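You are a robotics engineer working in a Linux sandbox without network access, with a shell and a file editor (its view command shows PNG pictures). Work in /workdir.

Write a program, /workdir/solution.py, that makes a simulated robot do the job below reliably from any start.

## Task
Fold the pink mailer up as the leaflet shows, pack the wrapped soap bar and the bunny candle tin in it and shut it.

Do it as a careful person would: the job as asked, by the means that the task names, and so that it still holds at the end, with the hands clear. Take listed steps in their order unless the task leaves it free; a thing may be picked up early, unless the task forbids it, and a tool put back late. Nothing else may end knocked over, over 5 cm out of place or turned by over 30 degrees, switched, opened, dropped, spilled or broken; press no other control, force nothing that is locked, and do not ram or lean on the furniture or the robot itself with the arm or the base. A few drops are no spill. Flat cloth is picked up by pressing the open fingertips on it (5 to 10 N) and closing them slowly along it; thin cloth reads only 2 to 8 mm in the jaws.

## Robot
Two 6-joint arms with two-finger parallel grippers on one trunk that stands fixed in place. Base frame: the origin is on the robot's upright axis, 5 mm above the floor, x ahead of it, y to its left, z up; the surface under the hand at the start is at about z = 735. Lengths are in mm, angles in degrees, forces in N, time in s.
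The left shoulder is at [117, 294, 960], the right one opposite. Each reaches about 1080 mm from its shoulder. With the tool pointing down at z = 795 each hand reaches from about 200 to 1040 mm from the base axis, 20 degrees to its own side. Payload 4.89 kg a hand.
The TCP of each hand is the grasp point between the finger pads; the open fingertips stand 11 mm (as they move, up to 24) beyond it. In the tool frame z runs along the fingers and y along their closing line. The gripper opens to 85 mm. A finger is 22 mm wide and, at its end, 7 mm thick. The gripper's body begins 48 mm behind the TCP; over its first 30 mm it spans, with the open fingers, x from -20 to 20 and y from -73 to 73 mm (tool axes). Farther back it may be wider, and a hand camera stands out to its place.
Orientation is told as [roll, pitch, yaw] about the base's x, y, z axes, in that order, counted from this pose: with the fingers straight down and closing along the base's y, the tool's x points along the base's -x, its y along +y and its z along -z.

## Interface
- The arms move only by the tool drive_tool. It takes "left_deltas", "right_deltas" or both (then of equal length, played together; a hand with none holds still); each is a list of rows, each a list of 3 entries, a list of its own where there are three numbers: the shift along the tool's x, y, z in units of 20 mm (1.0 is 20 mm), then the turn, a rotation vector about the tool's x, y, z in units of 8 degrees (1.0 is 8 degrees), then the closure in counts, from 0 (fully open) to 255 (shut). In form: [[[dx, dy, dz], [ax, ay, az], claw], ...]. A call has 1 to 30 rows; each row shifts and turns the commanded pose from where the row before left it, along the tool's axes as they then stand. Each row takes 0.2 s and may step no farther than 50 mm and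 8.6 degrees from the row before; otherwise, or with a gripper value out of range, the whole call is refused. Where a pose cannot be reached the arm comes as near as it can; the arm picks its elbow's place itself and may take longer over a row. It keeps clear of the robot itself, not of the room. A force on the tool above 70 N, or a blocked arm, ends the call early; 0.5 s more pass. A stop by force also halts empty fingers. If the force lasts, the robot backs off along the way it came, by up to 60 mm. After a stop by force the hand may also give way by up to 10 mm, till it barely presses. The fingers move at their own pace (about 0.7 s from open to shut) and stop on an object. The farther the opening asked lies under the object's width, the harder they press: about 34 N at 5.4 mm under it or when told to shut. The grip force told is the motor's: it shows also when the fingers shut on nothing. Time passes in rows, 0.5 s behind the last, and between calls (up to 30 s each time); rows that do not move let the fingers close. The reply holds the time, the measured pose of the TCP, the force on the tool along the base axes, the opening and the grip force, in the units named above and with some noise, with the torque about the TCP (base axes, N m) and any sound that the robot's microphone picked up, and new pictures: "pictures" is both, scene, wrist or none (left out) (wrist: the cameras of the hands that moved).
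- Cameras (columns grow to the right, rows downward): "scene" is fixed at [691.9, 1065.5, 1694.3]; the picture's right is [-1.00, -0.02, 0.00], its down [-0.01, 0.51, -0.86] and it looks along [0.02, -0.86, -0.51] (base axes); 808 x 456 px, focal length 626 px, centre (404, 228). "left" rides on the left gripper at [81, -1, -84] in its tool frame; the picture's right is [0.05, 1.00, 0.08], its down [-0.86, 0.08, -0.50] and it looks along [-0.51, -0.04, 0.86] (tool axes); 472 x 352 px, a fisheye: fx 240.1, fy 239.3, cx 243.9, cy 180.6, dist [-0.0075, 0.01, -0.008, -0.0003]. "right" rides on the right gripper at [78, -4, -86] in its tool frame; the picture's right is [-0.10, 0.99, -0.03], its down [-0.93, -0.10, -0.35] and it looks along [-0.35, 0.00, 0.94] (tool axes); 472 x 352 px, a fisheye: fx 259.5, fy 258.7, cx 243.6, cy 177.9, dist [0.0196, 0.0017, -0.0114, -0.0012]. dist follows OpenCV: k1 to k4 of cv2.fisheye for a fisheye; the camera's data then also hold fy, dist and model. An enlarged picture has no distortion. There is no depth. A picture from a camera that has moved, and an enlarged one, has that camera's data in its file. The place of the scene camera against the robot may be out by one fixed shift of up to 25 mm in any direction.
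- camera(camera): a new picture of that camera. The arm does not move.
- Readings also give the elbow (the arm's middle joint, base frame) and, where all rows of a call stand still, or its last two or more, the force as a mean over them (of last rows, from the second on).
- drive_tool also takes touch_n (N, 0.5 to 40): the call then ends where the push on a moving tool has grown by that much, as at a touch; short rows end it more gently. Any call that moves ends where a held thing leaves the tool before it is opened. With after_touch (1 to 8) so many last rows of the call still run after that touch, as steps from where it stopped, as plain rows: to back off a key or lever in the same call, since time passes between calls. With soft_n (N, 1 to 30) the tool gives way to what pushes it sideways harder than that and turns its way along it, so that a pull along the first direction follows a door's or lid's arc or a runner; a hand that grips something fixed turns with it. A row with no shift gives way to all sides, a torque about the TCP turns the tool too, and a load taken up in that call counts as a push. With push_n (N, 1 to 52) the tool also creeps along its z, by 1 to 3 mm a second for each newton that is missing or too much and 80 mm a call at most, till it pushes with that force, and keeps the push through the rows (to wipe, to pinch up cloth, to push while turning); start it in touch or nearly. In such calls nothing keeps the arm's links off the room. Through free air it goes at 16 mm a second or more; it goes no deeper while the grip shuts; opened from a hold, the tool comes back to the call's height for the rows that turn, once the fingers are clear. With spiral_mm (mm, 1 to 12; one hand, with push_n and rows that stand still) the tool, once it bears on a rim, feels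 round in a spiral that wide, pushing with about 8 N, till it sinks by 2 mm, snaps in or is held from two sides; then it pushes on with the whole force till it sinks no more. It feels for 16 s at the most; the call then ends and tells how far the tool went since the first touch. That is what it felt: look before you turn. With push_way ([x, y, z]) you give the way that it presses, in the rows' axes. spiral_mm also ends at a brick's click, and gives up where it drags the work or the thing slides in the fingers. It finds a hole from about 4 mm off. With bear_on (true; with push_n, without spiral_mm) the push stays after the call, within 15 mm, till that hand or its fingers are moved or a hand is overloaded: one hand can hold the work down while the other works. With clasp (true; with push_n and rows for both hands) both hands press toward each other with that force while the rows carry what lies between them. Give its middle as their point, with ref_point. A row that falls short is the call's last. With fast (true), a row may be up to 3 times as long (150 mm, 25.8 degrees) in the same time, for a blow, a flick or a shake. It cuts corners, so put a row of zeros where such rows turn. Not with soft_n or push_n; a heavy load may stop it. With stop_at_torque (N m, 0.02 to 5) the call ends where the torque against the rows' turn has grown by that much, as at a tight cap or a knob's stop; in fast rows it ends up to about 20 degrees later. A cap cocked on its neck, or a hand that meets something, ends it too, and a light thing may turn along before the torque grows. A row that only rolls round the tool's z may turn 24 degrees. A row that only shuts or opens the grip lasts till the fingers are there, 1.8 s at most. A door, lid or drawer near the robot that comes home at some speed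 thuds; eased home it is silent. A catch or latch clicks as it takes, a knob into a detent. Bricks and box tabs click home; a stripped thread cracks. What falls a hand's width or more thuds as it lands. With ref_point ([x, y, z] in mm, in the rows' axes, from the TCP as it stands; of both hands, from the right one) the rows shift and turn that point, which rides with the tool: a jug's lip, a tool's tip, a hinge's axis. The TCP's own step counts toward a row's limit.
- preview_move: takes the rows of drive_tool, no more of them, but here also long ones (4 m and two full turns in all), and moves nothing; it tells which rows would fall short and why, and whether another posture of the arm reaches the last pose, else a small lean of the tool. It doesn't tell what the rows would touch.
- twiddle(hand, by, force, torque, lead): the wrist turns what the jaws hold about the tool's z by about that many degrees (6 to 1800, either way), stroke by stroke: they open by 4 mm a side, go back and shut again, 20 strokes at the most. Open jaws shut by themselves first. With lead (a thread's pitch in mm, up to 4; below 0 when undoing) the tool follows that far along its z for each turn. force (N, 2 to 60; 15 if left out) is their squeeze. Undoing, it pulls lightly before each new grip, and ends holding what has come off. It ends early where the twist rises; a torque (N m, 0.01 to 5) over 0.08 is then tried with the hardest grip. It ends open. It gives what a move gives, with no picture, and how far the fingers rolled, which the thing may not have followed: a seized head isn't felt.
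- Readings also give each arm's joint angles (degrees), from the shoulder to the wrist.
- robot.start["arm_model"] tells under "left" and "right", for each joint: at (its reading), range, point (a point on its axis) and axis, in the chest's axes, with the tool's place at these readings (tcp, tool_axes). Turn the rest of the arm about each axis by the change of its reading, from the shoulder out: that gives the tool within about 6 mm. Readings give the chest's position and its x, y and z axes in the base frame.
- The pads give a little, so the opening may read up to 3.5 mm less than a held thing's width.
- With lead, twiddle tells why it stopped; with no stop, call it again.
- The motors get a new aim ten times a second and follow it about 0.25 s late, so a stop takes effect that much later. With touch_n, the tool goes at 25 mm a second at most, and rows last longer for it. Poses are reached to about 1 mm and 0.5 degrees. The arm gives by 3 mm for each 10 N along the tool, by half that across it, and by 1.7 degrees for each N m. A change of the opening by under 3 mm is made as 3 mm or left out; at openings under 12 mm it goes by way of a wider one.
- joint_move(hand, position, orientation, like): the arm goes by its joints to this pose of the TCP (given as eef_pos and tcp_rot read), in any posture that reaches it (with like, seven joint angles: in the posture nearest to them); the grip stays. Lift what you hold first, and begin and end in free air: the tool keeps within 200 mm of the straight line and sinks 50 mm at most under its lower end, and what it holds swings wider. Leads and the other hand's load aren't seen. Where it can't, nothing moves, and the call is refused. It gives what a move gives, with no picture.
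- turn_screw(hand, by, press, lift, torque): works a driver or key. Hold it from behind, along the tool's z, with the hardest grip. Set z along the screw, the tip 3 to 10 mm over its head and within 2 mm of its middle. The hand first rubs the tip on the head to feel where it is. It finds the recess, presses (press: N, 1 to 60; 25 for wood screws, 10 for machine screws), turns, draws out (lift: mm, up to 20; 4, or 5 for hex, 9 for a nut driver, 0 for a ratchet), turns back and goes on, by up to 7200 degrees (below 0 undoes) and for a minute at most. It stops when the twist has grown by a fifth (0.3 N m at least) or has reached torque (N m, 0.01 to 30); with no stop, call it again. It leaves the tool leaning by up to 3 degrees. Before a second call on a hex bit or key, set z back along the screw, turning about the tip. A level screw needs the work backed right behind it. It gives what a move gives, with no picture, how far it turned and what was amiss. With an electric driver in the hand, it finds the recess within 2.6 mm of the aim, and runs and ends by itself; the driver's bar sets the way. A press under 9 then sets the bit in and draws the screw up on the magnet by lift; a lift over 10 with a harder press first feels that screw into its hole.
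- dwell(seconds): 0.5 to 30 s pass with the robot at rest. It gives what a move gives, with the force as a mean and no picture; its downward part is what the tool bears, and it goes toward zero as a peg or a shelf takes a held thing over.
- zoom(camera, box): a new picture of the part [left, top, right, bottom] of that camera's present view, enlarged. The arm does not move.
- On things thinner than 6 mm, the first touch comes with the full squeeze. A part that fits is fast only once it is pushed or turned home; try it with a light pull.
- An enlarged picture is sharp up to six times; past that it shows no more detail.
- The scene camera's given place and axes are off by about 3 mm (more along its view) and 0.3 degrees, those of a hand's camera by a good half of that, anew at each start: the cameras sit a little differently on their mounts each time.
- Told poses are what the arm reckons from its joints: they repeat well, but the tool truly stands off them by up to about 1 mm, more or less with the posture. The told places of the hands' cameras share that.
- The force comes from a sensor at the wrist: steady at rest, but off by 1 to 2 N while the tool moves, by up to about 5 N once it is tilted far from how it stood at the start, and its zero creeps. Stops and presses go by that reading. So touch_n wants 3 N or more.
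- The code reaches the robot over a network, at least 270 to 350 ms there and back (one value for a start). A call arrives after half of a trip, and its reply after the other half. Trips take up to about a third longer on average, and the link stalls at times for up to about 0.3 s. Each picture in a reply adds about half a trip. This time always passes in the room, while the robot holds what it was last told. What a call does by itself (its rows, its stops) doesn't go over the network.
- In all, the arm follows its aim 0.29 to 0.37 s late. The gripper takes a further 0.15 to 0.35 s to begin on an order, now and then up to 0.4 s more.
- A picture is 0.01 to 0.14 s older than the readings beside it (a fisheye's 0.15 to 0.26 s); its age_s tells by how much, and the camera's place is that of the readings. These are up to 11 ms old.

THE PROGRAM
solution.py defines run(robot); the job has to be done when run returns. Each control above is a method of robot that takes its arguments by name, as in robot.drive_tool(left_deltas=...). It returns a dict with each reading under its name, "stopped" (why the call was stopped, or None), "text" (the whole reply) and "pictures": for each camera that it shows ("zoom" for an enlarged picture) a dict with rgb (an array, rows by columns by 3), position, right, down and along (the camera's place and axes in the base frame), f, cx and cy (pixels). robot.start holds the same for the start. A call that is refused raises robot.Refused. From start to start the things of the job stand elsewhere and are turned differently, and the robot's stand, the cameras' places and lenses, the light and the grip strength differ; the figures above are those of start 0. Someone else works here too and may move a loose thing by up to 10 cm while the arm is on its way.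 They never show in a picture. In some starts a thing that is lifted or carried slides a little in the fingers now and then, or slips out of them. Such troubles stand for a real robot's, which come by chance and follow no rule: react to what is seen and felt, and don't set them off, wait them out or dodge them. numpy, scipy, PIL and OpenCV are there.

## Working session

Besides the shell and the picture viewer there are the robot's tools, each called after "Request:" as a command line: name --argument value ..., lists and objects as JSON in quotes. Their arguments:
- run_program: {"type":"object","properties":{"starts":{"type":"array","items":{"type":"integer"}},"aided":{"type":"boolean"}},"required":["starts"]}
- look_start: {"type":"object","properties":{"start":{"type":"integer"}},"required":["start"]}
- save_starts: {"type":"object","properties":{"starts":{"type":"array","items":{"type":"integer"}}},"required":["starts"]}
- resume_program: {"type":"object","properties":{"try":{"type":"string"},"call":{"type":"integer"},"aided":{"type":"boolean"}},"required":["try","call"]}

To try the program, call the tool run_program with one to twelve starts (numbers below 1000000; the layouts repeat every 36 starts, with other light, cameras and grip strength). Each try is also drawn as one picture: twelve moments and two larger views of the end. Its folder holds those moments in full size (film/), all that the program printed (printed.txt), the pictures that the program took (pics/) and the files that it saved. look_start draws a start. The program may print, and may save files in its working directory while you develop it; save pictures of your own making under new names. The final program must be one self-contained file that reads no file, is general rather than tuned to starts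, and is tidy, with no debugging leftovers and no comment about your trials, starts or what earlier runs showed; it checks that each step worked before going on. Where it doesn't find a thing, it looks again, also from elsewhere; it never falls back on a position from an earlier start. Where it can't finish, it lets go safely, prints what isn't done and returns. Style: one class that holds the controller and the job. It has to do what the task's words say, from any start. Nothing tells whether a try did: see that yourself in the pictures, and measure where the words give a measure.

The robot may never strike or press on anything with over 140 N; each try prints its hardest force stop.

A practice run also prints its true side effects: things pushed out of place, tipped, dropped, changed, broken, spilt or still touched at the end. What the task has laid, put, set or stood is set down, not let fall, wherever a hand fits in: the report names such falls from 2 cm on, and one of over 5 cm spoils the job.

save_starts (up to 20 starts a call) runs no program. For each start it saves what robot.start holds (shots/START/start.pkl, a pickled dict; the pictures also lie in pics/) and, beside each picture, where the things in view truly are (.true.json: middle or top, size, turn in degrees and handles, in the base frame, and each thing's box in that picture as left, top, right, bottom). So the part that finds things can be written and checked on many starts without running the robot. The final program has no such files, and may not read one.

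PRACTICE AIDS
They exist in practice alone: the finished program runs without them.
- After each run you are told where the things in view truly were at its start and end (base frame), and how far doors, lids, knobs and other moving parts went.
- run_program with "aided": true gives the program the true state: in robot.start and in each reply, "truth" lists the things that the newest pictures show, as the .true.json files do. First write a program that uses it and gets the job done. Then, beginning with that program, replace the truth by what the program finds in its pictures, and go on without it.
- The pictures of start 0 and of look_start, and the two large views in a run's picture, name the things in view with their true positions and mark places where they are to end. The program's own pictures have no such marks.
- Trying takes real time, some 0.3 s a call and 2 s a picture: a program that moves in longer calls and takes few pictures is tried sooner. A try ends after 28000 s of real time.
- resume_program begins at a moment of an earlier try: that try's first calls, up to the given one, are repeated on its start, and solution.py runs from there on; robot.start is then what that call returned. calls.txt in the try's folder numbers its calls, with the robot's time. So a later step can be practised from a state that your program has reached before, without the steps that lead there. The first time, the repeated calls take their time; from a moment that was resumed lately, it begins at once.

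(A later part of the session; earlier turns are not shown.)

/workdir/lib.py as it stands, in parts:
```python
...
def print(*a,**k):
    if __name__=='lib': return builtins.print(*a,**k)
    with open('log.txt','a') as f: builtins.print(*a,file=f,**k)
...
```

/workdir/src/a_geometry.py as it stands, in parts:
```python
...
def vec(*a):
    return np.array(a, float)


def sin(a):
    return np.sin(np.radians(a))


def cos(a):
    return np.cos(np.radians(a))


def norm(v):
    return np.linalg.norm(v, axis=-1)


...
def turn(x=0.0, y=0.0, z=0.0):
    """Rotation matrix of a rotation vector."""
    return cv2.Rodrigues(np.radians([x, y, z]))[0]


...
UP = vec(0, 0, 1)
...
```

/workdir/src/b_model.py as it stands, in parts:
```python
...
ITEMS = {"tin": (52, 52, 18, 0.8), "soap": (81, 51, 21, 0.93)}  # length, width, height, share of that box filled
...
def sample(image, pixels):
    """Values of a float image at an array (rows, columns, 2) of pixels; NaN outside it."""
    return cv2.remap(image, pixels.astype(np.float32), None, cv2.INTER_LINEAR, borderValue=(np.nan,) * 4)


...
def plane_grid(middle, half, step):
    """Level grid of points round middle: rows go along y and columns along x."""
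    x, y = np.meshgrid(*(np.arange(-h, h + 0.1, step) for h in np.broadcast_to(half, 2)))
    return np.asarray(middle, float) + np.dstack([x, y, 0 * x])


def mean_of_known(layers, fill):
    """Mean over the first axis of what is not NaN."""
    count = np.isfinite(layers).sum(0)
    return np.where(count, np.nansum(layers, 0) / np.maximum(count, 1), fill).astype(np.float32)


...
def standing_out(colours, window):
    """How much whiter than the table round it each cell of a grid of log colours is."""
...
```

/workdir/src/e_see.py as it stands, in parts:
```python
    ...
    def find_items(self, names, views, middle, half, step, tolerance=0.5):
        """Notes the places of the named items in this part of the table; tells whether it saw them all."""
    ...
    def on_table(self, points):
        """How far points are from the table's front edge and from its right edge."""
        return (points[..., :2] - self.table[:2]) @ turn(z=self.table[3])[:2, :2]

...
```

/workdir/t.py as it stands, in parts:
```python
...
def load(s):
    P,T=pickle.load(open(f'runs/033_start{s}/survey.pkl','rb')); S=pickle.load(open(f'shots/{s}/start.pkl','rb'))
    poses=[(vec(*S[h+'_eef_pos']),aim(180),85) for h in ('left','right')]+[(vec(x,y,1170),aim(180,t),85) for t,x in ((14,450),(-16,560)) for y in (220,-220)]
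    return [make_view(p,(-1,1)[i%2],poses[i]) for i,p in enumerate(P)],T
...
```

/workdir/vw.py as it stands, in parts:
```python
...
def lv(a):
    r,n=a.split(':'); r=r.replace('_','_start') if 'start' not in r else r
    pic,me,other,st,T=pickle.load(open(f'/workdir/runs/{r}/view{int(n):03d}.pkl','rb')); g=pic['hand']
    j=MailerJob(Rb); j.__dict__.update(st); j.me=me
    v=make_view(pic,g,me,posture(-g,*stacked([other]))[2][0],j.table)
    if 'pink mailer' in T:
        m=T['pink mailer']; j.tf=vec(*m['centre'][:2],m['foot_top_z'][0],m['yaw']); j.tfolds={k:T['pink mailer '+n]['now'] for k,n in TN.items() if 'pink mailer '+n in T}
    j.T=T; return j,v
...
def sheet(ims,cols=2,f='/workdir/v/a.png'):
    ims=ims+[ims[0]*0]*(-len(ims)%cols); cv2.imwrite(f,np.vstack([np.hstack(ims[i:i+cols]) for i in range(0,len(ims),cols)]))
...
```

View /workdir/v/a.png

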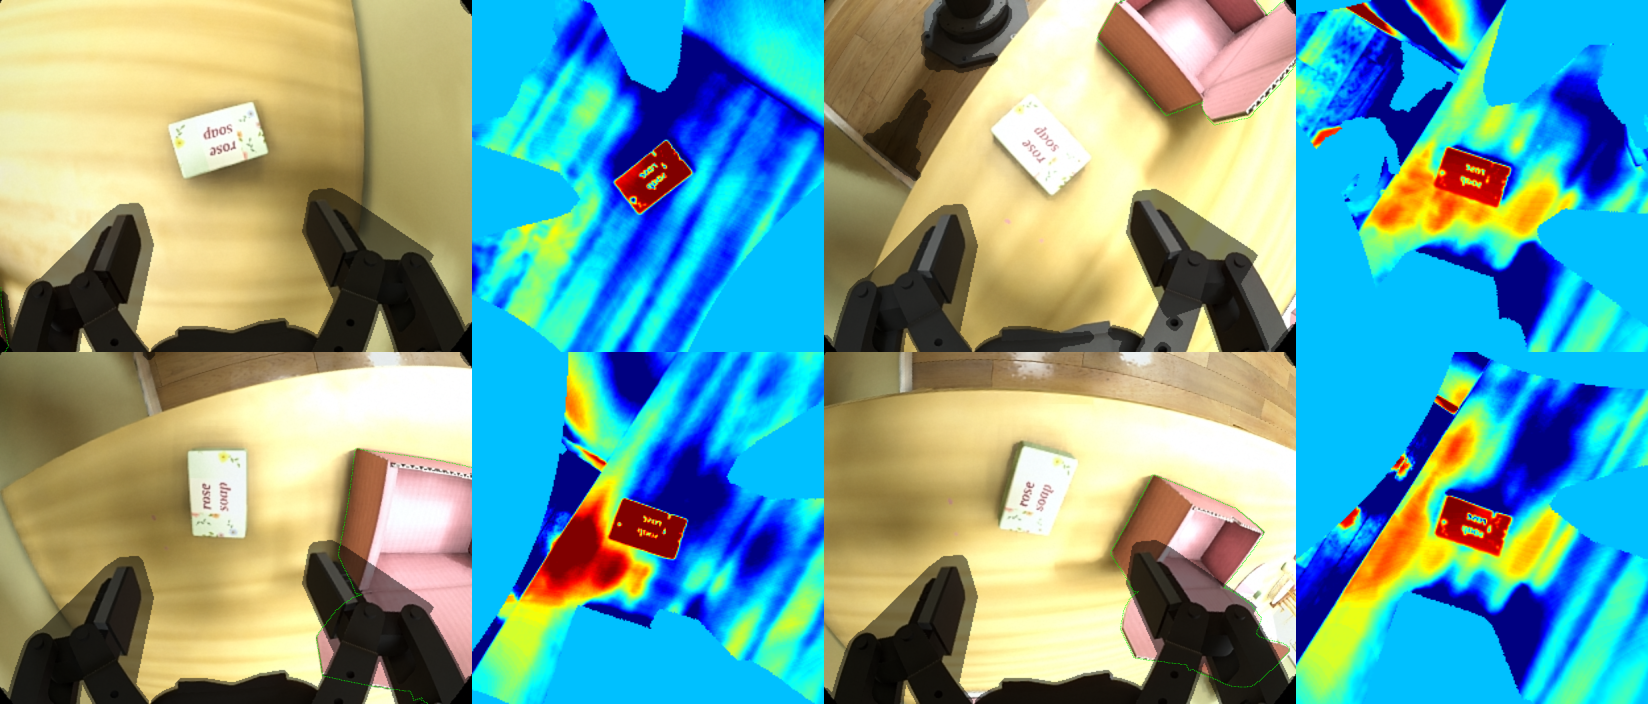

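```bash
cd /workdir && export OMP_NUM_THREADS=1 OPENBLAS_NUM_THREADS=1; cat > t21.py <<'E'
# collect item-finding cases -> items.pkl
exec(open('/workdir/vw.py').read().split("if __name__")[0])
out=pickle.load(open('items.pkl','rb')) if os.path.exists('items.pkl') else []
have={o[0].split(':')[0] for o in out}
TN2={'soap':'wrapped soap bar','tin':'bunny candle tin'}
def tr(T): return {k:vec(*T[n]['centre'][:2],T[n]['yaw']) for k,n in TN2.items() if n in T}
for d in sorted(glob.glob('runs/0[3-9]*')):
    r=d.split('/')[1]
    if r in have or r<'036': continue
    F=sorted(glob.glob(d+'/view*.pkl'))
    for f in F:
        pic,me,other,st,T=pickle.load(open(f,'rb'))
        for name,pl in (st.get('items') or {}).items():
            if norm(me[0]+115*me[1][:,2]-pl[:3]-20*UP)<6:
                j,v=lv(f'{r}:{f[-7:-4]}'); grid=plane_grid((*pl[:2],j.frame[2]+19),200,1.5)
                out.append((f'{r}:{f[-7:-4]}',[name],pl,200,1.5,[j.seen(j.without_mailer(v),'colour',grid).astype(np.float16)],j.frame,j.table,tr(T)))
    if os.path.exists(d+'/state0.pkl') and os.path.exists(d+'/state1.pkl'):
        st,n=pickle.load(open(d+'/state1.pkl','rb')); V=[lv(f'{r}:{f[-7:-4]}') for f in F if int(f[-7:-4])<=n][-6:]
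        j=V[-1][0]; j.__dict__.update(st); grid=plane_grid((*j.frame[:2],j.frame[2]+19),700,4)
        out.append((f'{r}:all',list(ITEMS),j.frame,700,4,[j.seen(j.without_mailer(v),'colour',grid).astype(np.float16) for _,v in V],j.frame,j.table,tr(j.T)))
pickle.dump(out,open('items.pkl','wb')); print(len(out),sum(o[3]==700 for o in out))
E
time python3 t21.py; cat > t22.py <<'E'
exec(open('/workdir/vw.py').read().split("if __name__")[0])
D=pickle.load(open('items.pkl','rb'))
class J(MailerJob):
    def without_mailer(s,v): return v
    def seen(s,v,l,g): return v.astype(np.float32)
def test(verbose=True):
    E={}
    for a,names,mid,half,step,V,frame,table,T in D:
        j=J(Rb); j.frame=frame; j.table=table
        j.find_items(names,V,mid,half,step,.25 if half==200 else .5)
        for n in names:
            if n not in T: continue
            there=np.abs(T[n][:2]-mid[:2]).max()<half-60
            if n in j.items:
                e=norm(j.items[n][:2]-T[n][:2]); y=abs((j.items[n][3]-T[n][2]+90)%180-90)*(n=='soap')
                E.setdefault((half,n),[]).append((e,y))
                if verbose and (e>(5 if half==200 else 12) or y>(4 if half==200 else 10)): print('  BAD',a,n,'%.0f %.0f'%(e,y),'moved %d'%norm(T[n][:2]-mid[:2]))
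            elif there and verbose: print('  miss',a,n,'moved %d'%norm(T[n][:2]-mid[:2]))
    for k,e in sorted(E.items()): print(k,len(e),np.percentile(e,[50,90,100],axis=0).T.ravel())
if __name__=='__main__': test()
E
time python3 t22.py
```

```text
316 68
  miss 042_start1:227 soap moved 0
  miss 042_start1:237 soap moved 2
  miss 042_start1:247 soap moved 2
  miss 044_start1:227 soap moved 6
  miss 045_start19:210 soap moved 3
  miss 045_start19:228 soap moved 0
  miss 045_start19:246 soap moved 1
  miss 046_start17:242 tin moved 1
  miss 046_start19:045 tin moved 0
  miss 046_start19:227 soap moved 4
  miss 049_start27:233 soap moved 0
  miss 049_start27:274 soap moved 0
  miss 049_start27:278 soap moved 0
  miss 050_start27:269 soap moved 69
  BAD 051_start27:228 soap 6 2 moved 81
  miss 052_start27:253 soap moved 1
  miss 053_start216:235 tin moved 0
  miss 053_start216:240 tin moved 0
  miss 053_start216:250 tin moved 0
  BAD 053_start216:260 tin 167 0 moved 0
  miss 053_start226:215 soap moved 1
  miss 053_start226:219 soap moved 1
  miss 053_start226:229 soap moved 2
  miss 054_start253:232 soap moved 0
  miss 054_start253:236 soap moved 0
  miss 054_start253:246 soap moved 3
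  miss 054_start253:256 soap moved 3
  miss 054_start253:273 soap moved 3
  miss 054_start253:277 soap moved 3
  miss 054_start253:287 soap moved 3
  miss 054_start253:297 soap moved 4
  miss 054_start253:314 soap moved 3
  miss 054_start253:318 soap moved 3
  miss 054_start253:328 soap moved 3
  miss 054_start253:338 soap moved 3
  BAD 054_start253:all tin 521 0 moved 239
  miss 054_start262:237 soap moved 1
  miss 054_start262:241 soap moved 1
  miss 054_start271:213 soap moved 2
(200, 'soap') 130 [1.2 2.6 6.1 0.3 1.  3. ]
(200, 'tin') 72 [  1.2   2.3 167.4   0.    0.    0. ]
(700, 'soap') 68 [ 3.1  6.1 10.6  1.   3.   5. ]
(700, 'tin') 68 [  2.4   6.  521.    0.    0.    0. ]
real	0m43.972s
user	0m23.274s
sys	0m4.238s

real	0m17.740s
user	0m17.037s
sys	0m0.628s
```

```bash
cd /workdir && export OMP_NUM_THREADS=1 OPENBLAS_NUM_THREADS=1; cat > t23.py <<'E'
exec(open('/workdir/t22.py').read().split("\nif __name__")[0])
ims=[]
for a,names,mid,half,step,V,frame,table,T in D:
    if a.replace('start','') in sys.argv[1:]:
        V=[v.astype(np.float32) for v in V]
        white=mean_of_known([standing_out(v,2*round(120/step)+1) for v in V],0)
        im=np.clip(np.exp(mean_of_known(V,0))-6,0,255)[...,::-1].astype(np.uint8)
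        w=cv2.applyColorMap(np.clip(white*300+80,0,255).astype(np.uint8),2)
        n=240 if half==200 else 700
        ims.append(np.hstack([cv2.resize(x,(n,n)) for x in (im,w)]))
sheet(ims,3 if n==240 else 1)
E
python3 t23.py 042_1:227 042_1:237 044_1:227 045_19:210 045_19:228 046_17:242 046_19:045 046_19:227 052_27:253 053_216:260 053_226:215 053_226:219 053_226:229 054_262:237 054_271:213; cp v/a.png v/b.png; python3 t23.py 054_253:all
```

```text
(no output)
```

View /workdir/v/b.png

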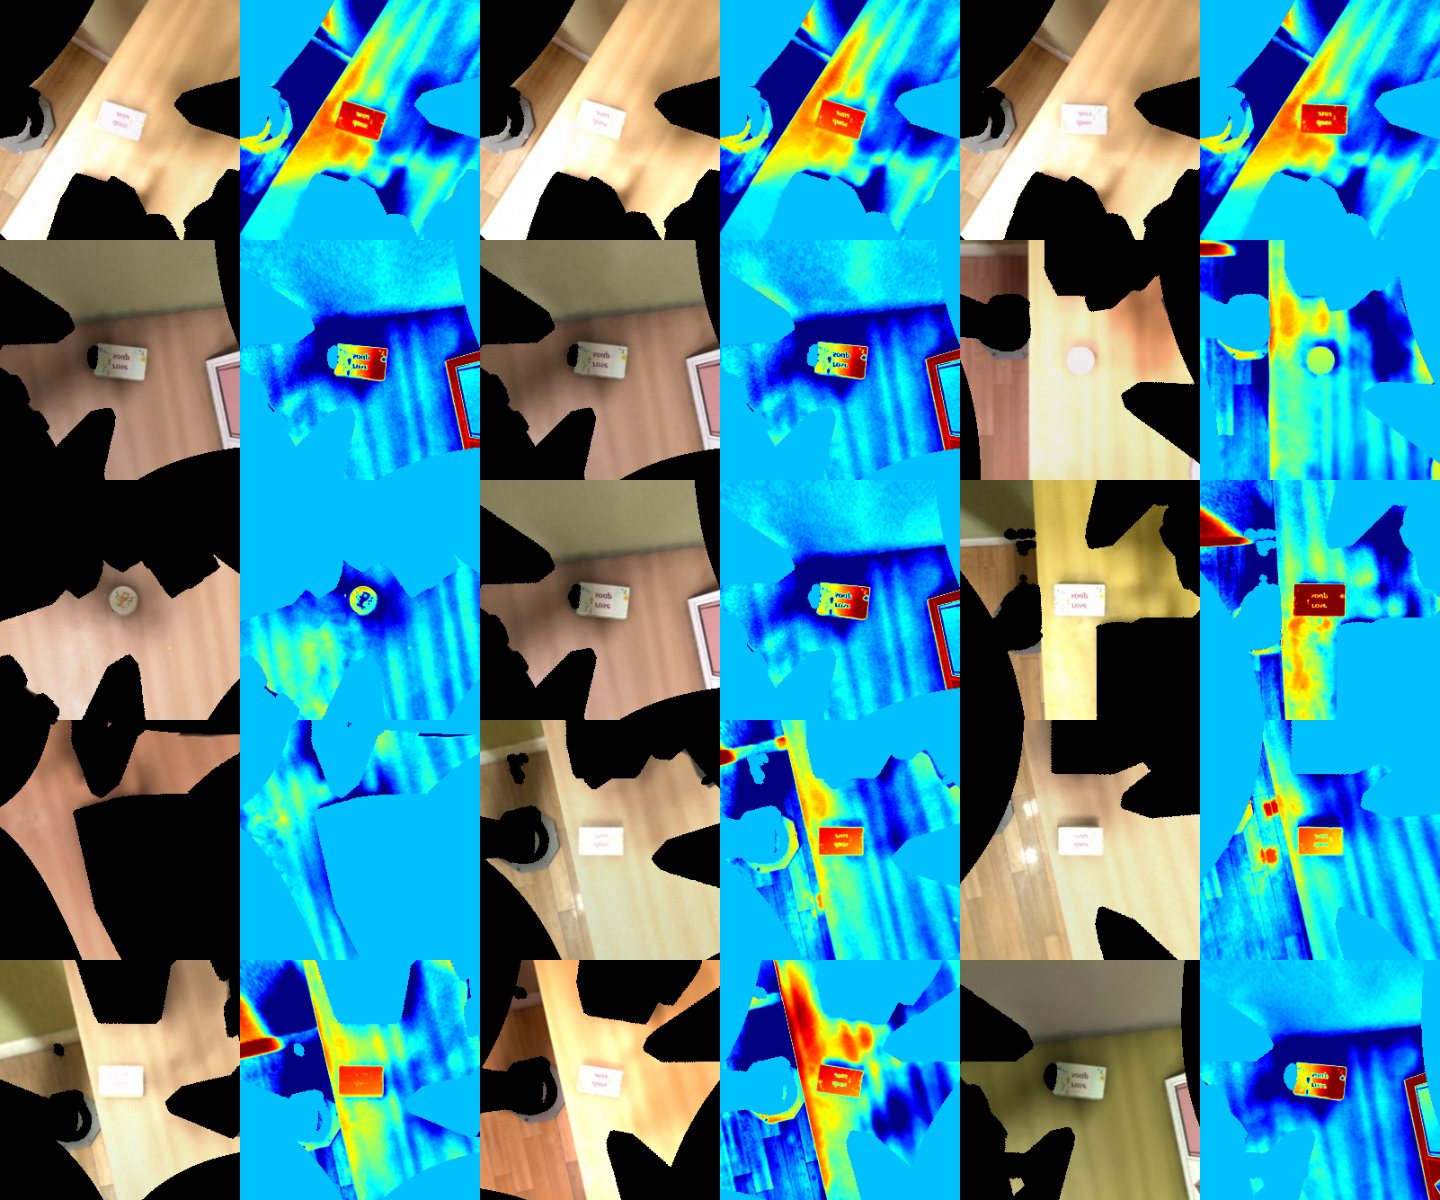

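View /workdir/v/a.png

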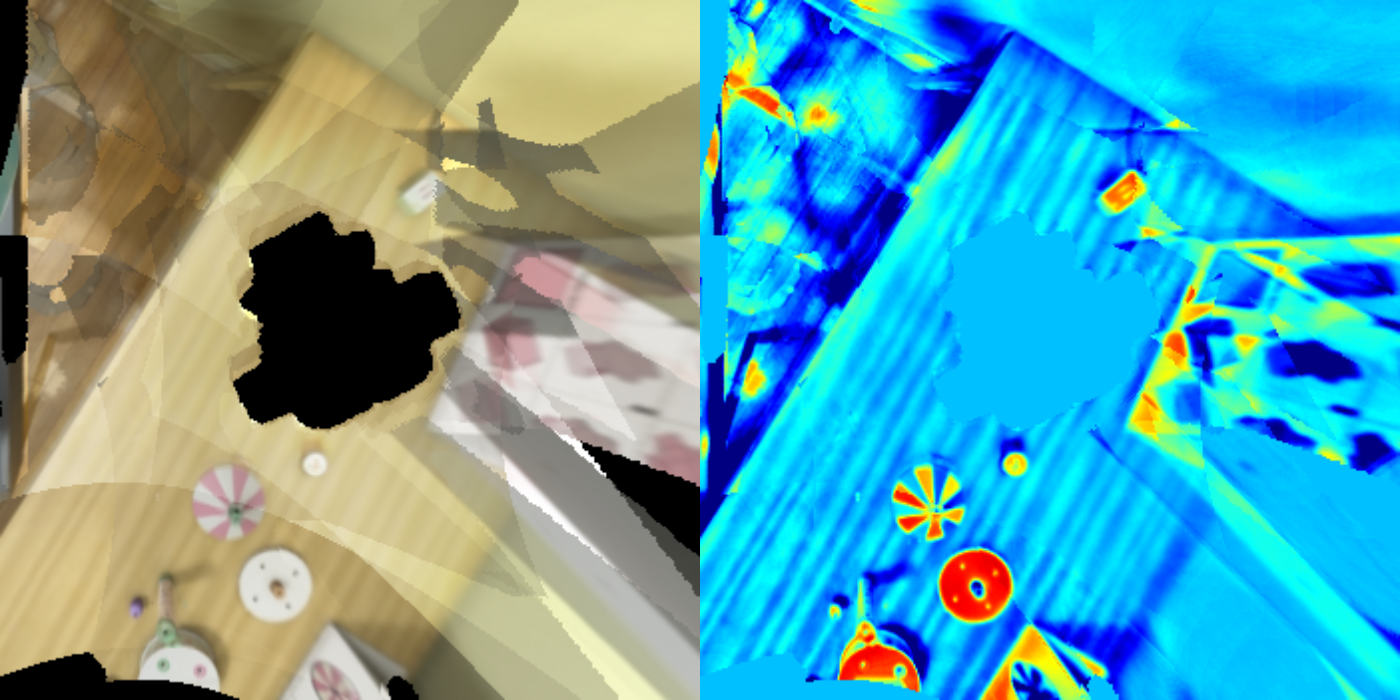

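```bash
cd /workdir && export OMP_NUM_THREADS=1 OPENBLAS_NUM_THREADS=1; cat > t24.py <<'E'
exec(open('/workdir/t22.py').read().split("\nif __name__")[0])
G0,SM,MIX=float(sys.argv[1]),float(sys.argv[2]),eval(sys.argv[3]); HALF=int(sys.argv[4])
def edge_field(colours,step):
    white=cv2.GaussianBlur(colours@np.float32(MIX),(5,5),SM)
    slope=np.array(np.gradient(white,step))
    return slope/np.hypot(np.hypot(*slope),G0)
def shapes(name,step):
    length,width=ITEMS[name][:2]
    cells=plane_grid((0,0,0),step*round(56/step),step)
    for yaw,a,b in product(range(0,180,6),(.93,1,1.07),(.93,1,1.07)) if name=='soap' else ((0,k,k) for k in (.88,.94,1,1.06)):
        q=cells@turn(z=yaw)
        inside=(vec(a*length,b*width)/2-np.abs(q[...,:2])).min(-1) if name=='soap' else a*length/2-norm(q)
        yield yaw,np.float32(np.clip(inside/step+.5,0,1)*step/((a*length+b*width)*(2 if name=='soap' else np.pi/2)))
SH={(n,s):list(shapes(n,s)) for n in ITEMS for s in (1.5,4)}
R=[]
for a,names,mid,half,step,V,frame,table,T in D:
    if half!=HALF or a[:3] in('049',): continue
    j=J(Rb); j.frame=frame; j.table=table; grid=plane_grid((*mid[:2],0),half,step)
    f=mean_of_known([edge_field(v.astype(np.float32),step) for v in V],0)
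    flux=-np.gradient(f[0],axis=0)-np.gradient(f[1],axis=1)
    on=j.on_table(grid).min(-1)>10
    for n in names:
        S=np.array([cv2.filter2D(flux,-1,k) for _,k in SH[n,step]]); s=S.max(0)*on; d=norm(grid[...,:2]-T[n][:2])
        at=np.unravel_index((s*(d<25)).argmax(),s.shape); y=SH[n,step][S[:,at[0],at[1]].argmax()][0]
        R.append((a,n,s[at],(s*(d>=25)).max(),d[at],abs((y-T[n][2]+90)%180-90)*(n=='soap'),(s*(d>=70)).max()))
R=[r for r in R if not(r[0].startswith('053_start216:2') and r[0]>'053_start216:230')]
for n in ITEMS:
    A=np.array([r[2:] for r in R if r[1]==n]); np.set_printoptions(precision=2)
    print(n,'true',np.percentile(A[:,0],[0,5,50]),'false',np.percentile(A[:,4],[50,95,100]),'margin',np.percentile(A[:,0]-A[:,1],[0,5,50]),'err',np.percentile(A[:,2],[50,95,100]),'yaw',np.percentile(A[:,3],[50,95,100]))
for r in sorted(R,key=lambda r:r[2]-r[3])[:3]+sorted(R,key=lambda r:-r[4])[:2]: print('   ',*r[:2],np.array(r[2:]))
E
for h in 200 700; do time python3 t24.py .012 1 "(-1,1,.6)" $h; done
```

```text
tin true [0.   0.   0.99] false [0.53 0.83 1.04] margin [-0.58 -0.48  0.43] err [  1.52 716.91 897.5 ] yaw [0. 0. 0.]
soap true [0.41 0.71 0.95] false [0.53 0.73 1.1 ] margin [-0.16 -0.01  0.37] err [1.38 3.92 6.9 ] yaw [1. 3. 4.]
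    046_start17:221 tin [ -0.     0.58 825.6    0.     0.58]
    046_start17:217 tin [  0.     0.58 825.6    0.     0.58]
    051_start27:299 tin [  0.     0.54 704.84   0.     0.54]
    046_start19:258 tin [  0.     0.45 897.5    0.     0.45]
    046_start19:262 tin [ -0.    0.5 897.5   0.    0.5]
tin true [0.65 0.71 0.94] false [0.69 0.83 0.93] margin [-0.07  0.02  0.24] err [3.1  7.06 8.35] yaw [0. 0. 0.]
soap true [0.61 0.67 0.88] false [0.61 0.66 0.75] margin [-0.03  0.06  0.26] err [ 3.42  8.05 11.34] yaw [2. 4. 5.]
    045_start14:all tin [0.65 0.72 7.71 0.   0.72]
    042_start3:all soap [ 0.61  0.65 11.34  4.    0.65]
    040_start3:all soap [0.61 0.65 7.44 4.   0.65]
    042_start3:all soap [ 0.61  0.65 11.34  4.    0.65]
    044_start3:all soap [ 0.63  0.65 11.29  4.    0.65]
real	1m55.221s
user	1m47.908s
sys	0m7.139s

real	1m39.791s
user	1m33.786s
sys	0m5.754s
```

```bash
cd /workdir && export OMP_NUM_THREADS=1 OPENBLAS_NUM_THREADS=1; sed -n '/^def sample/,/^def /p' src/*.py | head -12; sed -n 1,45p src/a_geometry.py; cat > t24.py <<'E'
exec(open('/workdir/t22.py').read().split("\nif __name__")[0])
G0,SM,MIX,PW=float(sys.argv[1]),float(sys.argv[2]),eval(sys.argv[3]),float(sys.argv[4])
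def edge_field(colours,step):
    slope=np.dstack(np.gradient(cv2.GaussianBlur(colours@np.float32(MIX),(3,3),SM),step)[::-1])
    return slope/np.hypot(norm(slope),G0)[...,None]
def fit_outline(field,grid,name,start):
    step=grid[0,1,0]-grid[0,0,0]; size=vec(*ITEMS[name][:2])
    normals=np.exp(1j*np.radians(np.arange(3.75,360,7.5))); rim=normals/2
    if name=='soap':
        rim=rim/np.maximum(abs(normals.real),abs(normals.imag)); normals=1j**np.round(np.angle(normals)*2/np.pi)
    def best_of(G):
        x,y,yaw,a,b=G.T[...,None]; spin=np.exp(1j*np.radians(yaw))
        if name=='tin': b=a
        P=(x+1j*y+spin*(a*rim.real+1j*b*rim.imag)-complex(*grid[0,0,:2]))/step
        f=cv2.remap(field,np.float32(P.real),np.float32(P.imag),cv2.INTER_LINEAR); n=spin*normals
        s=(np.maximum(0,-f[...,0]*n.real-f[...,1]*n.imag)**PW).mean(1)*(np.abs(G[:,3:]/size-1)<.14).all(1)
        return s.max(),G[s.argmax()]
    near=range(-18,19,3)
    s,g=best_of(vec(*start[:2],0,*size)+list(product(near,near,range(0,180,10) if name=='soap' else [0],[0],[0])))
    for k in (3,3,1.5,1.5,.7): s,g=best_of(g+k*vec(.6,.6,1,1,1)*list(product((0,-1,1),repeat=5)))
    return s,g
for HALF in (200,700):
  R=[]
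  for a,names,mid,half,step,V,frame,table,T in D:
    if half!=HALF or a[:3] in('049',) or a.startswith('053_start216:2') and a>'053_start216:230' and half==200: continue
    j=J(Rb); j.frame=frame; j.table=table; grid=plane_grid((*mid[:2],0),half,step)
    f=mean_of_known([edge_field(v.astype(np.float32),step) for v in V],0)
    flux=cv2.GaussianBlur(-np.gradient(f[...,0],axis=1)-np.gradient(f[...,1],axis=0),(0,0),20/step)*(j.on_table(grid).min(-1)>10)
    pk=(flux==ndimage.maximum_filter(flux,round(40/step)))&(flux>0)
    P=grid[pk][np.argsort(-flux[pk])[:30 if half==700 else 8]]
    for n in names:
        if np.abs(T[n][:2]-mid[:2]).max()>half-60: continue
        C=[fit_outline(f,grid,n,p) for p in P]; d=[norm(g[:2]-T[n][:2]) for s,g in C]
        s,g,k=max([(s,g,k) for k,((s,g),e) in enumerate(zip(C,d)) if e<25]+[(0,np.zeros(5),99)],key=lambda x:x[0])
        fs,fg=max([c for c,e in zip(C,d) if e>=25]+[(0,np.zeros(5))],key=lambda x:x[0])
        R.append((a,n,s,fs,norm(g[:2]-T[n][:2]),abs((g[2]-T[n][2]+90)%180-90)*(n=='soap'),k,norm(T[n][:2]-mid[:2]),norm(fg[:2]-mid[:2])))
  for n in ITEMS:
    A=np.array([r[2:] for r in R if r[1]==n]); np.set_printoptions(precision=2)
    print(n,'true',np.percentile(A[:,0],[0,5,50]),'false',np.percentile(A[:,1],[50,95,100]),'margin',np.percentile(A[:,0]-A[:,1],[0,5,50]),'err',np.percentile(A[:,2],[50,95,100]),'yaw',np.percentile(A[:,3],[50,95,100]),'rank',np.percentile(A[:,4],[50,95,100]))
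  for r in sorted(R,key=lambda r:r[2]-r[3])[:5]+sorted(R,key=lambda r:-r[4])[:2]: print('   ',*r[:2],np.array(r[2:]))
E
time python3 t24.py .012 1 "(-1,1,.6)" 3
```

```text
def sample(image, pixels):
    """Values of a float image at an array (rows, columns, 2) of pixels; NaN outside it."""
    return cv2.remap(image, pixels.astype(np.float32), None, cv2.INTER_LINEAR, borderValue=(np.nan,) * 4)


def make_view(picture, g, pose, other_arm, table):
"""Fold the pink mailer, pack the soap bar and the candle tin in it, and shut it.

Lengths are in mm and angles in degrees. A hand is named by its side g: +1 right, -1 left.
The mailer's frame has its origin under the middle of the base, X to the right and Y toward the lid.
A pose is the TCP's position, its rotation matrix and the jaws' opening.
"""
import re
from functools import partial
from itertools import product

import cv2
import numpy as np
from scipy import ndimage
from scipy.optimize import least_squares
from scipy.spatial import KDTree
from scipy.spatial.transform import Rotation

HANDS = (1, -1)
NAME = {1: "right", -1: "left"}


# ---------------------------------------------------------------- geometry

def vec(*a):
    return np.array(a, float)


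def sin(a):
    return np.sin(np.radians(a))


def cos(a):
    return np.cos(np.radians(a))


def norm(v):
    return np.linalg.norm(v, axis=-1)


def wrap(a):
    return (a + 180) % 360 - 180


def turn(x=0.0, y=0.0, z=0.0):
    """Rotation matrix of a rotation vector."""
tin true [0. 0. 0.] false [0.24 0.45 0.47] margin [-0.47 -0.45 -0.23] err [ 811.79 1050.58 1063.29] yaw [0. 0. 0.] rank [99. 99. 99.]
soap true [0. 0. 0.] false [0.32 0.5  0.57] margin [-0.57 -0.5  -0.25] err [ 652.52  977.54 1050.88] yaw [19.  88.9 90. ] rank [99. 99. 99.]
    054_start262:226 soap [  0.     0.57 676.46  64.    99.     1.48 148.51]
    044_start2:204 soap [  0.     0.55 749.19  68.    99.     3.08 141.82]
    038_start5:188 soap [  0.     0.55 676.47  62.    99.     4.28 125.89]
    054_start254:193 soap [  0.     0.53 749.19  68.    99.     2.88 194.82]
    047_start23:205 soap [  0.     0.53 789.38  64.    99.     1.75 220.08]
    042_start10:270 tin [   0.      0.2  1063.29    0.     99.      1.92   53.47]
    053_start226:255 tin [   0.      0.23 1063.29    0.     99.      4.36  175.34]
tin true [0.4  0.54 0.86] false [0.5  0.56 0.58] margin [-0.    0.05  0.35] err [2.79 6.43 8.72] yaw [0. 0. 0.] rank [ 5.   18.65 21.  ]
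soap true [0.52 0.56 0.76] false [0.45 0.49 0.54] margin [0.08 0.09 0.32] err [ 3.37  8.84 10.5 ] yaw [0.7 2.2 2.5] rank [ 2.    7.65 15.  ]
    040_start1:all tin [  0.46   0.47   0.99   0.    19.   240.45 413.34]
    044_start1:all tin [  0.47   0.47   0.71   0.    18.   240.17 413.55]
    042_start1:all tin [  0.49   0.47   0.83   0.    19.   240.18 413.63]
    054_start253:all tin [  0.4    0.38   4.6    0.    21.   239.83 366.21]
    042_start10:all soap [  0.52   0.45   2.44   0.     9.   368.28 763.78]
    053_start233:all soap [  0.74   0.42  10.5    0.3    1.   362.84 578.34]
    042_start3:all soap [  0.59   0.48   9.86   2.5    6.   275.56 504.32]
real	0m41.829s
user	0m40.111s
sys	0m3.002s
```

```bash
cd /workdir && export OMP_NUM_THREADS=1 OPENBLAS_NUM_THREADS=1; cat > new_items.py <<'E'
def edge_field(colours, step):
    """For a grid of log colours: vectors toward the whiter side, about 1 long at sharp edges and short elsewhere."""
    white = cv2.GaussianBlur(colours @ np.float32(MIX), (3, 3), 1)
    slope = np.dstack(np.gradient(white, step)[::-1])
    return slope / np.hypot(norm(slope), G0)[..., None]


def item_outlines(name, guesses):
    """Points and inward normals round an item's top, for rows of (x, y, yaw, length, width)."""
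    points = normals = np.array([(cos(a), sin(a)) for a in np.arange(3.75, 360, 7.5)])
    sizes = guesses[:, None, [3, 3]]
    if name == "soap":
        points = points / np.abs(points).max(1, keepdims=True)
        normals, sizes = np.trunc(points), guesses[:, None, 3:]
    c, s = cos(guesses[:, 2]), sin(guesses[:, 2])
    spin = np.moveaxis([[c, s], [-s, c]], -1, 0)
    return guesses[:, None, :2] + points * sizes / 2 @ spin, -normals @ spin


def match_item(name, field, grid):
    """The best fits of an item's outline to the edge field of a level grid, as (agreement, x, y, yaw)."""
    step, size = grid[0, 1, 0] - grid[0, 0, 0], vec(*ITEMS[name][:2])
    inflow = -np.gradient(field[..., 0], axis=1) - np.gradient(field[..., 1], axis=0)
    reach = round(54 / step)
    shapes = np.array([(0, 0, yaw, *size) for yaw in range(0, 180, 10 if name == "soap" else 180)])
    rough = np.array([cv2.filter2D(inflow, -1, cv2.fillPoly(np.zeros((2 * reach + 1,) * 2),
                                                            [np.int32(16 * (points / step + reach))], 1, shift=4))
                      for points in item_outlines(name, shapes - (0, 0, 0, step, step))[0]])
    best = rough.max(0)
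    peaks = best * (best == ndimage.maximum_filter(best, round(20 / step)))
    nudges = vec(0.6, 0.6, 1, 1, 1) * list(product((0, -1, 1), repeat=5))
    fits = []
    for row, column in zip(*np.unravel_index(np.argsort(-peaks, None)[:12], peaks.shape)):
        guess = vec(*grid[row, column, :2], *shapes[rough[:, row, column].argmax(), 2:])
        for stride in (3, 3, 1.5, 1.5, 0.7):
            guesses = guess + stride * nudges
            guesses[:, 3:] = np.clip(guesses[:, 3:], 0.86 * size, 1.14 * size)
            points, normals = item_outlines(name, guesses)
            inward = (sample(field, (points - grid[0, 0, :2]) / step) * normals).sum(-1)
            agreement = (np.fmax(inward, 0) ** PW).mean(1)
            guess = guesses[agreement.argmax()]
        fits.append((agreement.max(), *guess[:3]))
    return fits
E
cat > t24.py <<'E'
exec(open('/workdir/t22.py').read().split("\nif __name__")[0])
G0,MIX,PW=float(sys.argv[1]),eval(sys.argv[2]),float(sys.argv[3])
exec(open('new_items.py').read())
print('=====',sys.argv[1:])
for HALF in eval(sys.argv[4]):
  R=[]
  for a,names,mid,half,step,V,frame,table,T in D:
    if half!=HALF or a[:3] in('049',) or a.startswith('053_start216:2') and a>'053_start216:230' and half==200: continue
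    j=J(Rb); j.frame=frame; j.table=table; grid=plane_grid((*mid[:2],0),half,step)
    f=mean_of_known([edge_field(v.astype(np.float32),step) for v in V],0)*(j.on_table(grid).min(-1,keepdims=True)>-15)
    for n in names:
        if np.abs(T[n][:2]-mid[:2]).max()>half-60: continue
        C=match_item(n,f,grid); d=[norm(c[1:3]-T[n][:2]) for c in C]
        s,x,y,yaw,k=max([(*c,k) for k,(c,e) in enumerate(zip(C,d)) if e<25]+[(0,0,0,0,99)])
        fs,*fg=max([c for c,e in zip(C,d) if e>=25]+[(0,0,0,0)])
        R.append((a,n,s,fs,norm((x,y)-T[n][:2]),abs((yaw-T[n][2]+90)%180-90)*(n=='soap'),k,norm(T[n][:2]-mid[:2]),norm(fg[:2]-mid[:2])))
  for n in ITEMS:
    A=np.array([r[2:] for r in R if r[1]==n]); np.set_printoptions(precision=2)
    print(n,'true',np.percentile(A[:,0],[0,5,50]),'false',np.percentile(A[:,1],[50,95,100]),'margin',np.percentile(A[:,0]-A[:,1],[0,5,50]),'err',np.percentile(A[:,2],[50,95,100]),'yaw',np.percentile(A[:,3],[50,95,100]),'rank',np.percentile(A[:,4],[95,100]))
  if len(sys.argv)>5:
   for r in sorted(R,key=lambda r:r[2]-r[3])[:5]+sorted(R,key=lambda r:-r[4])[:2]: print('   ',*r[:2],np.array(r[2:]))
E
time python3 t24.py .012 "(-1,1,.6)" 3 200,700 v
```

```text
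===== ['.012', '(-1,1,.6)', '3', '200,700', 'v']
tin true [0.68 0.81 0.98] false [0.3  0.45 0.53] margin [0.22 0.42 0.63] err [1.23 3.38 5.09] yaw [0. 0. 0.] rank [1. 5.]
soap true [0.   0.75 0.96] false [0.38 0.55 0.59] margin [-0.4   0.28  0.54] err [  1.22   4.7  583.21] yaw [ 0.3  1.6 88. ] rank [ 3. 99.]
    054_start262:237 soap [  0.     0.4  507.14   8.    99.     1.41 168.08]
    051_start27:228 soap [  0.     0.37 583.21   3.    99.    81.69  55.58]
    054_start262:226 soap [  0.43   0.57  21.86  88.    10.     1.48 148.65]
    050_start27:269 soap [ 0.76  0.57  0.72  0.5   0.   69.52 82.56]
    053_start220:247 tin [  0.68   0.46   2.49   0.     0.    74.01 183.39]
    051_start27:228 soap [  0.     0.37 583.21   3.    99.    81.69  55.58]
    054_start262:237 soap [  0.     0.4  507.14   8.    99.     1.41 168.08]
tin true [0.4  0.54 0.86] false [0.51 0.56 0.58] margin [-0.01  0.05  0.36] err [2.64 6.55 8.62] yaw [0. 0. 0.] rank [0. 0.]
soap true [0.52 0.56 0.77] false [0.44 0.51 0.54] margin [0.07 0.09 0.32] err [ 3.31  7.09 10.89] yaw [0.5  2.27 3.2 ] rank [0. 1.]
    040_start1:all tin [  0.46   0.48   1.14   0.     0.   240.45 414.25]
    044_start1:all tin [  0.47   0.48   0.94   0.     0.   240.17 413.32]
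    042_start1:all tin [  0.49   0.49   0.95   0.     0.   240.18 413.32]
    054_start253:all tin [  0.4    0.38   4.74   0.     0.   239.83 366.7 ]
    042_start10:all soap [  0.52   0.45   2.68   0.     0.   368.28 763.54]
    053_start233:all soap [  0.74   0.42  10.89   0.3    0.   362.84 579.4 ]
    042_start3:all soap [  0.6    0.45  10.54   1.7    1.   275.56 535.91]
real	0m37.398s
user	0m36.576s
sys	0m0.622s
```

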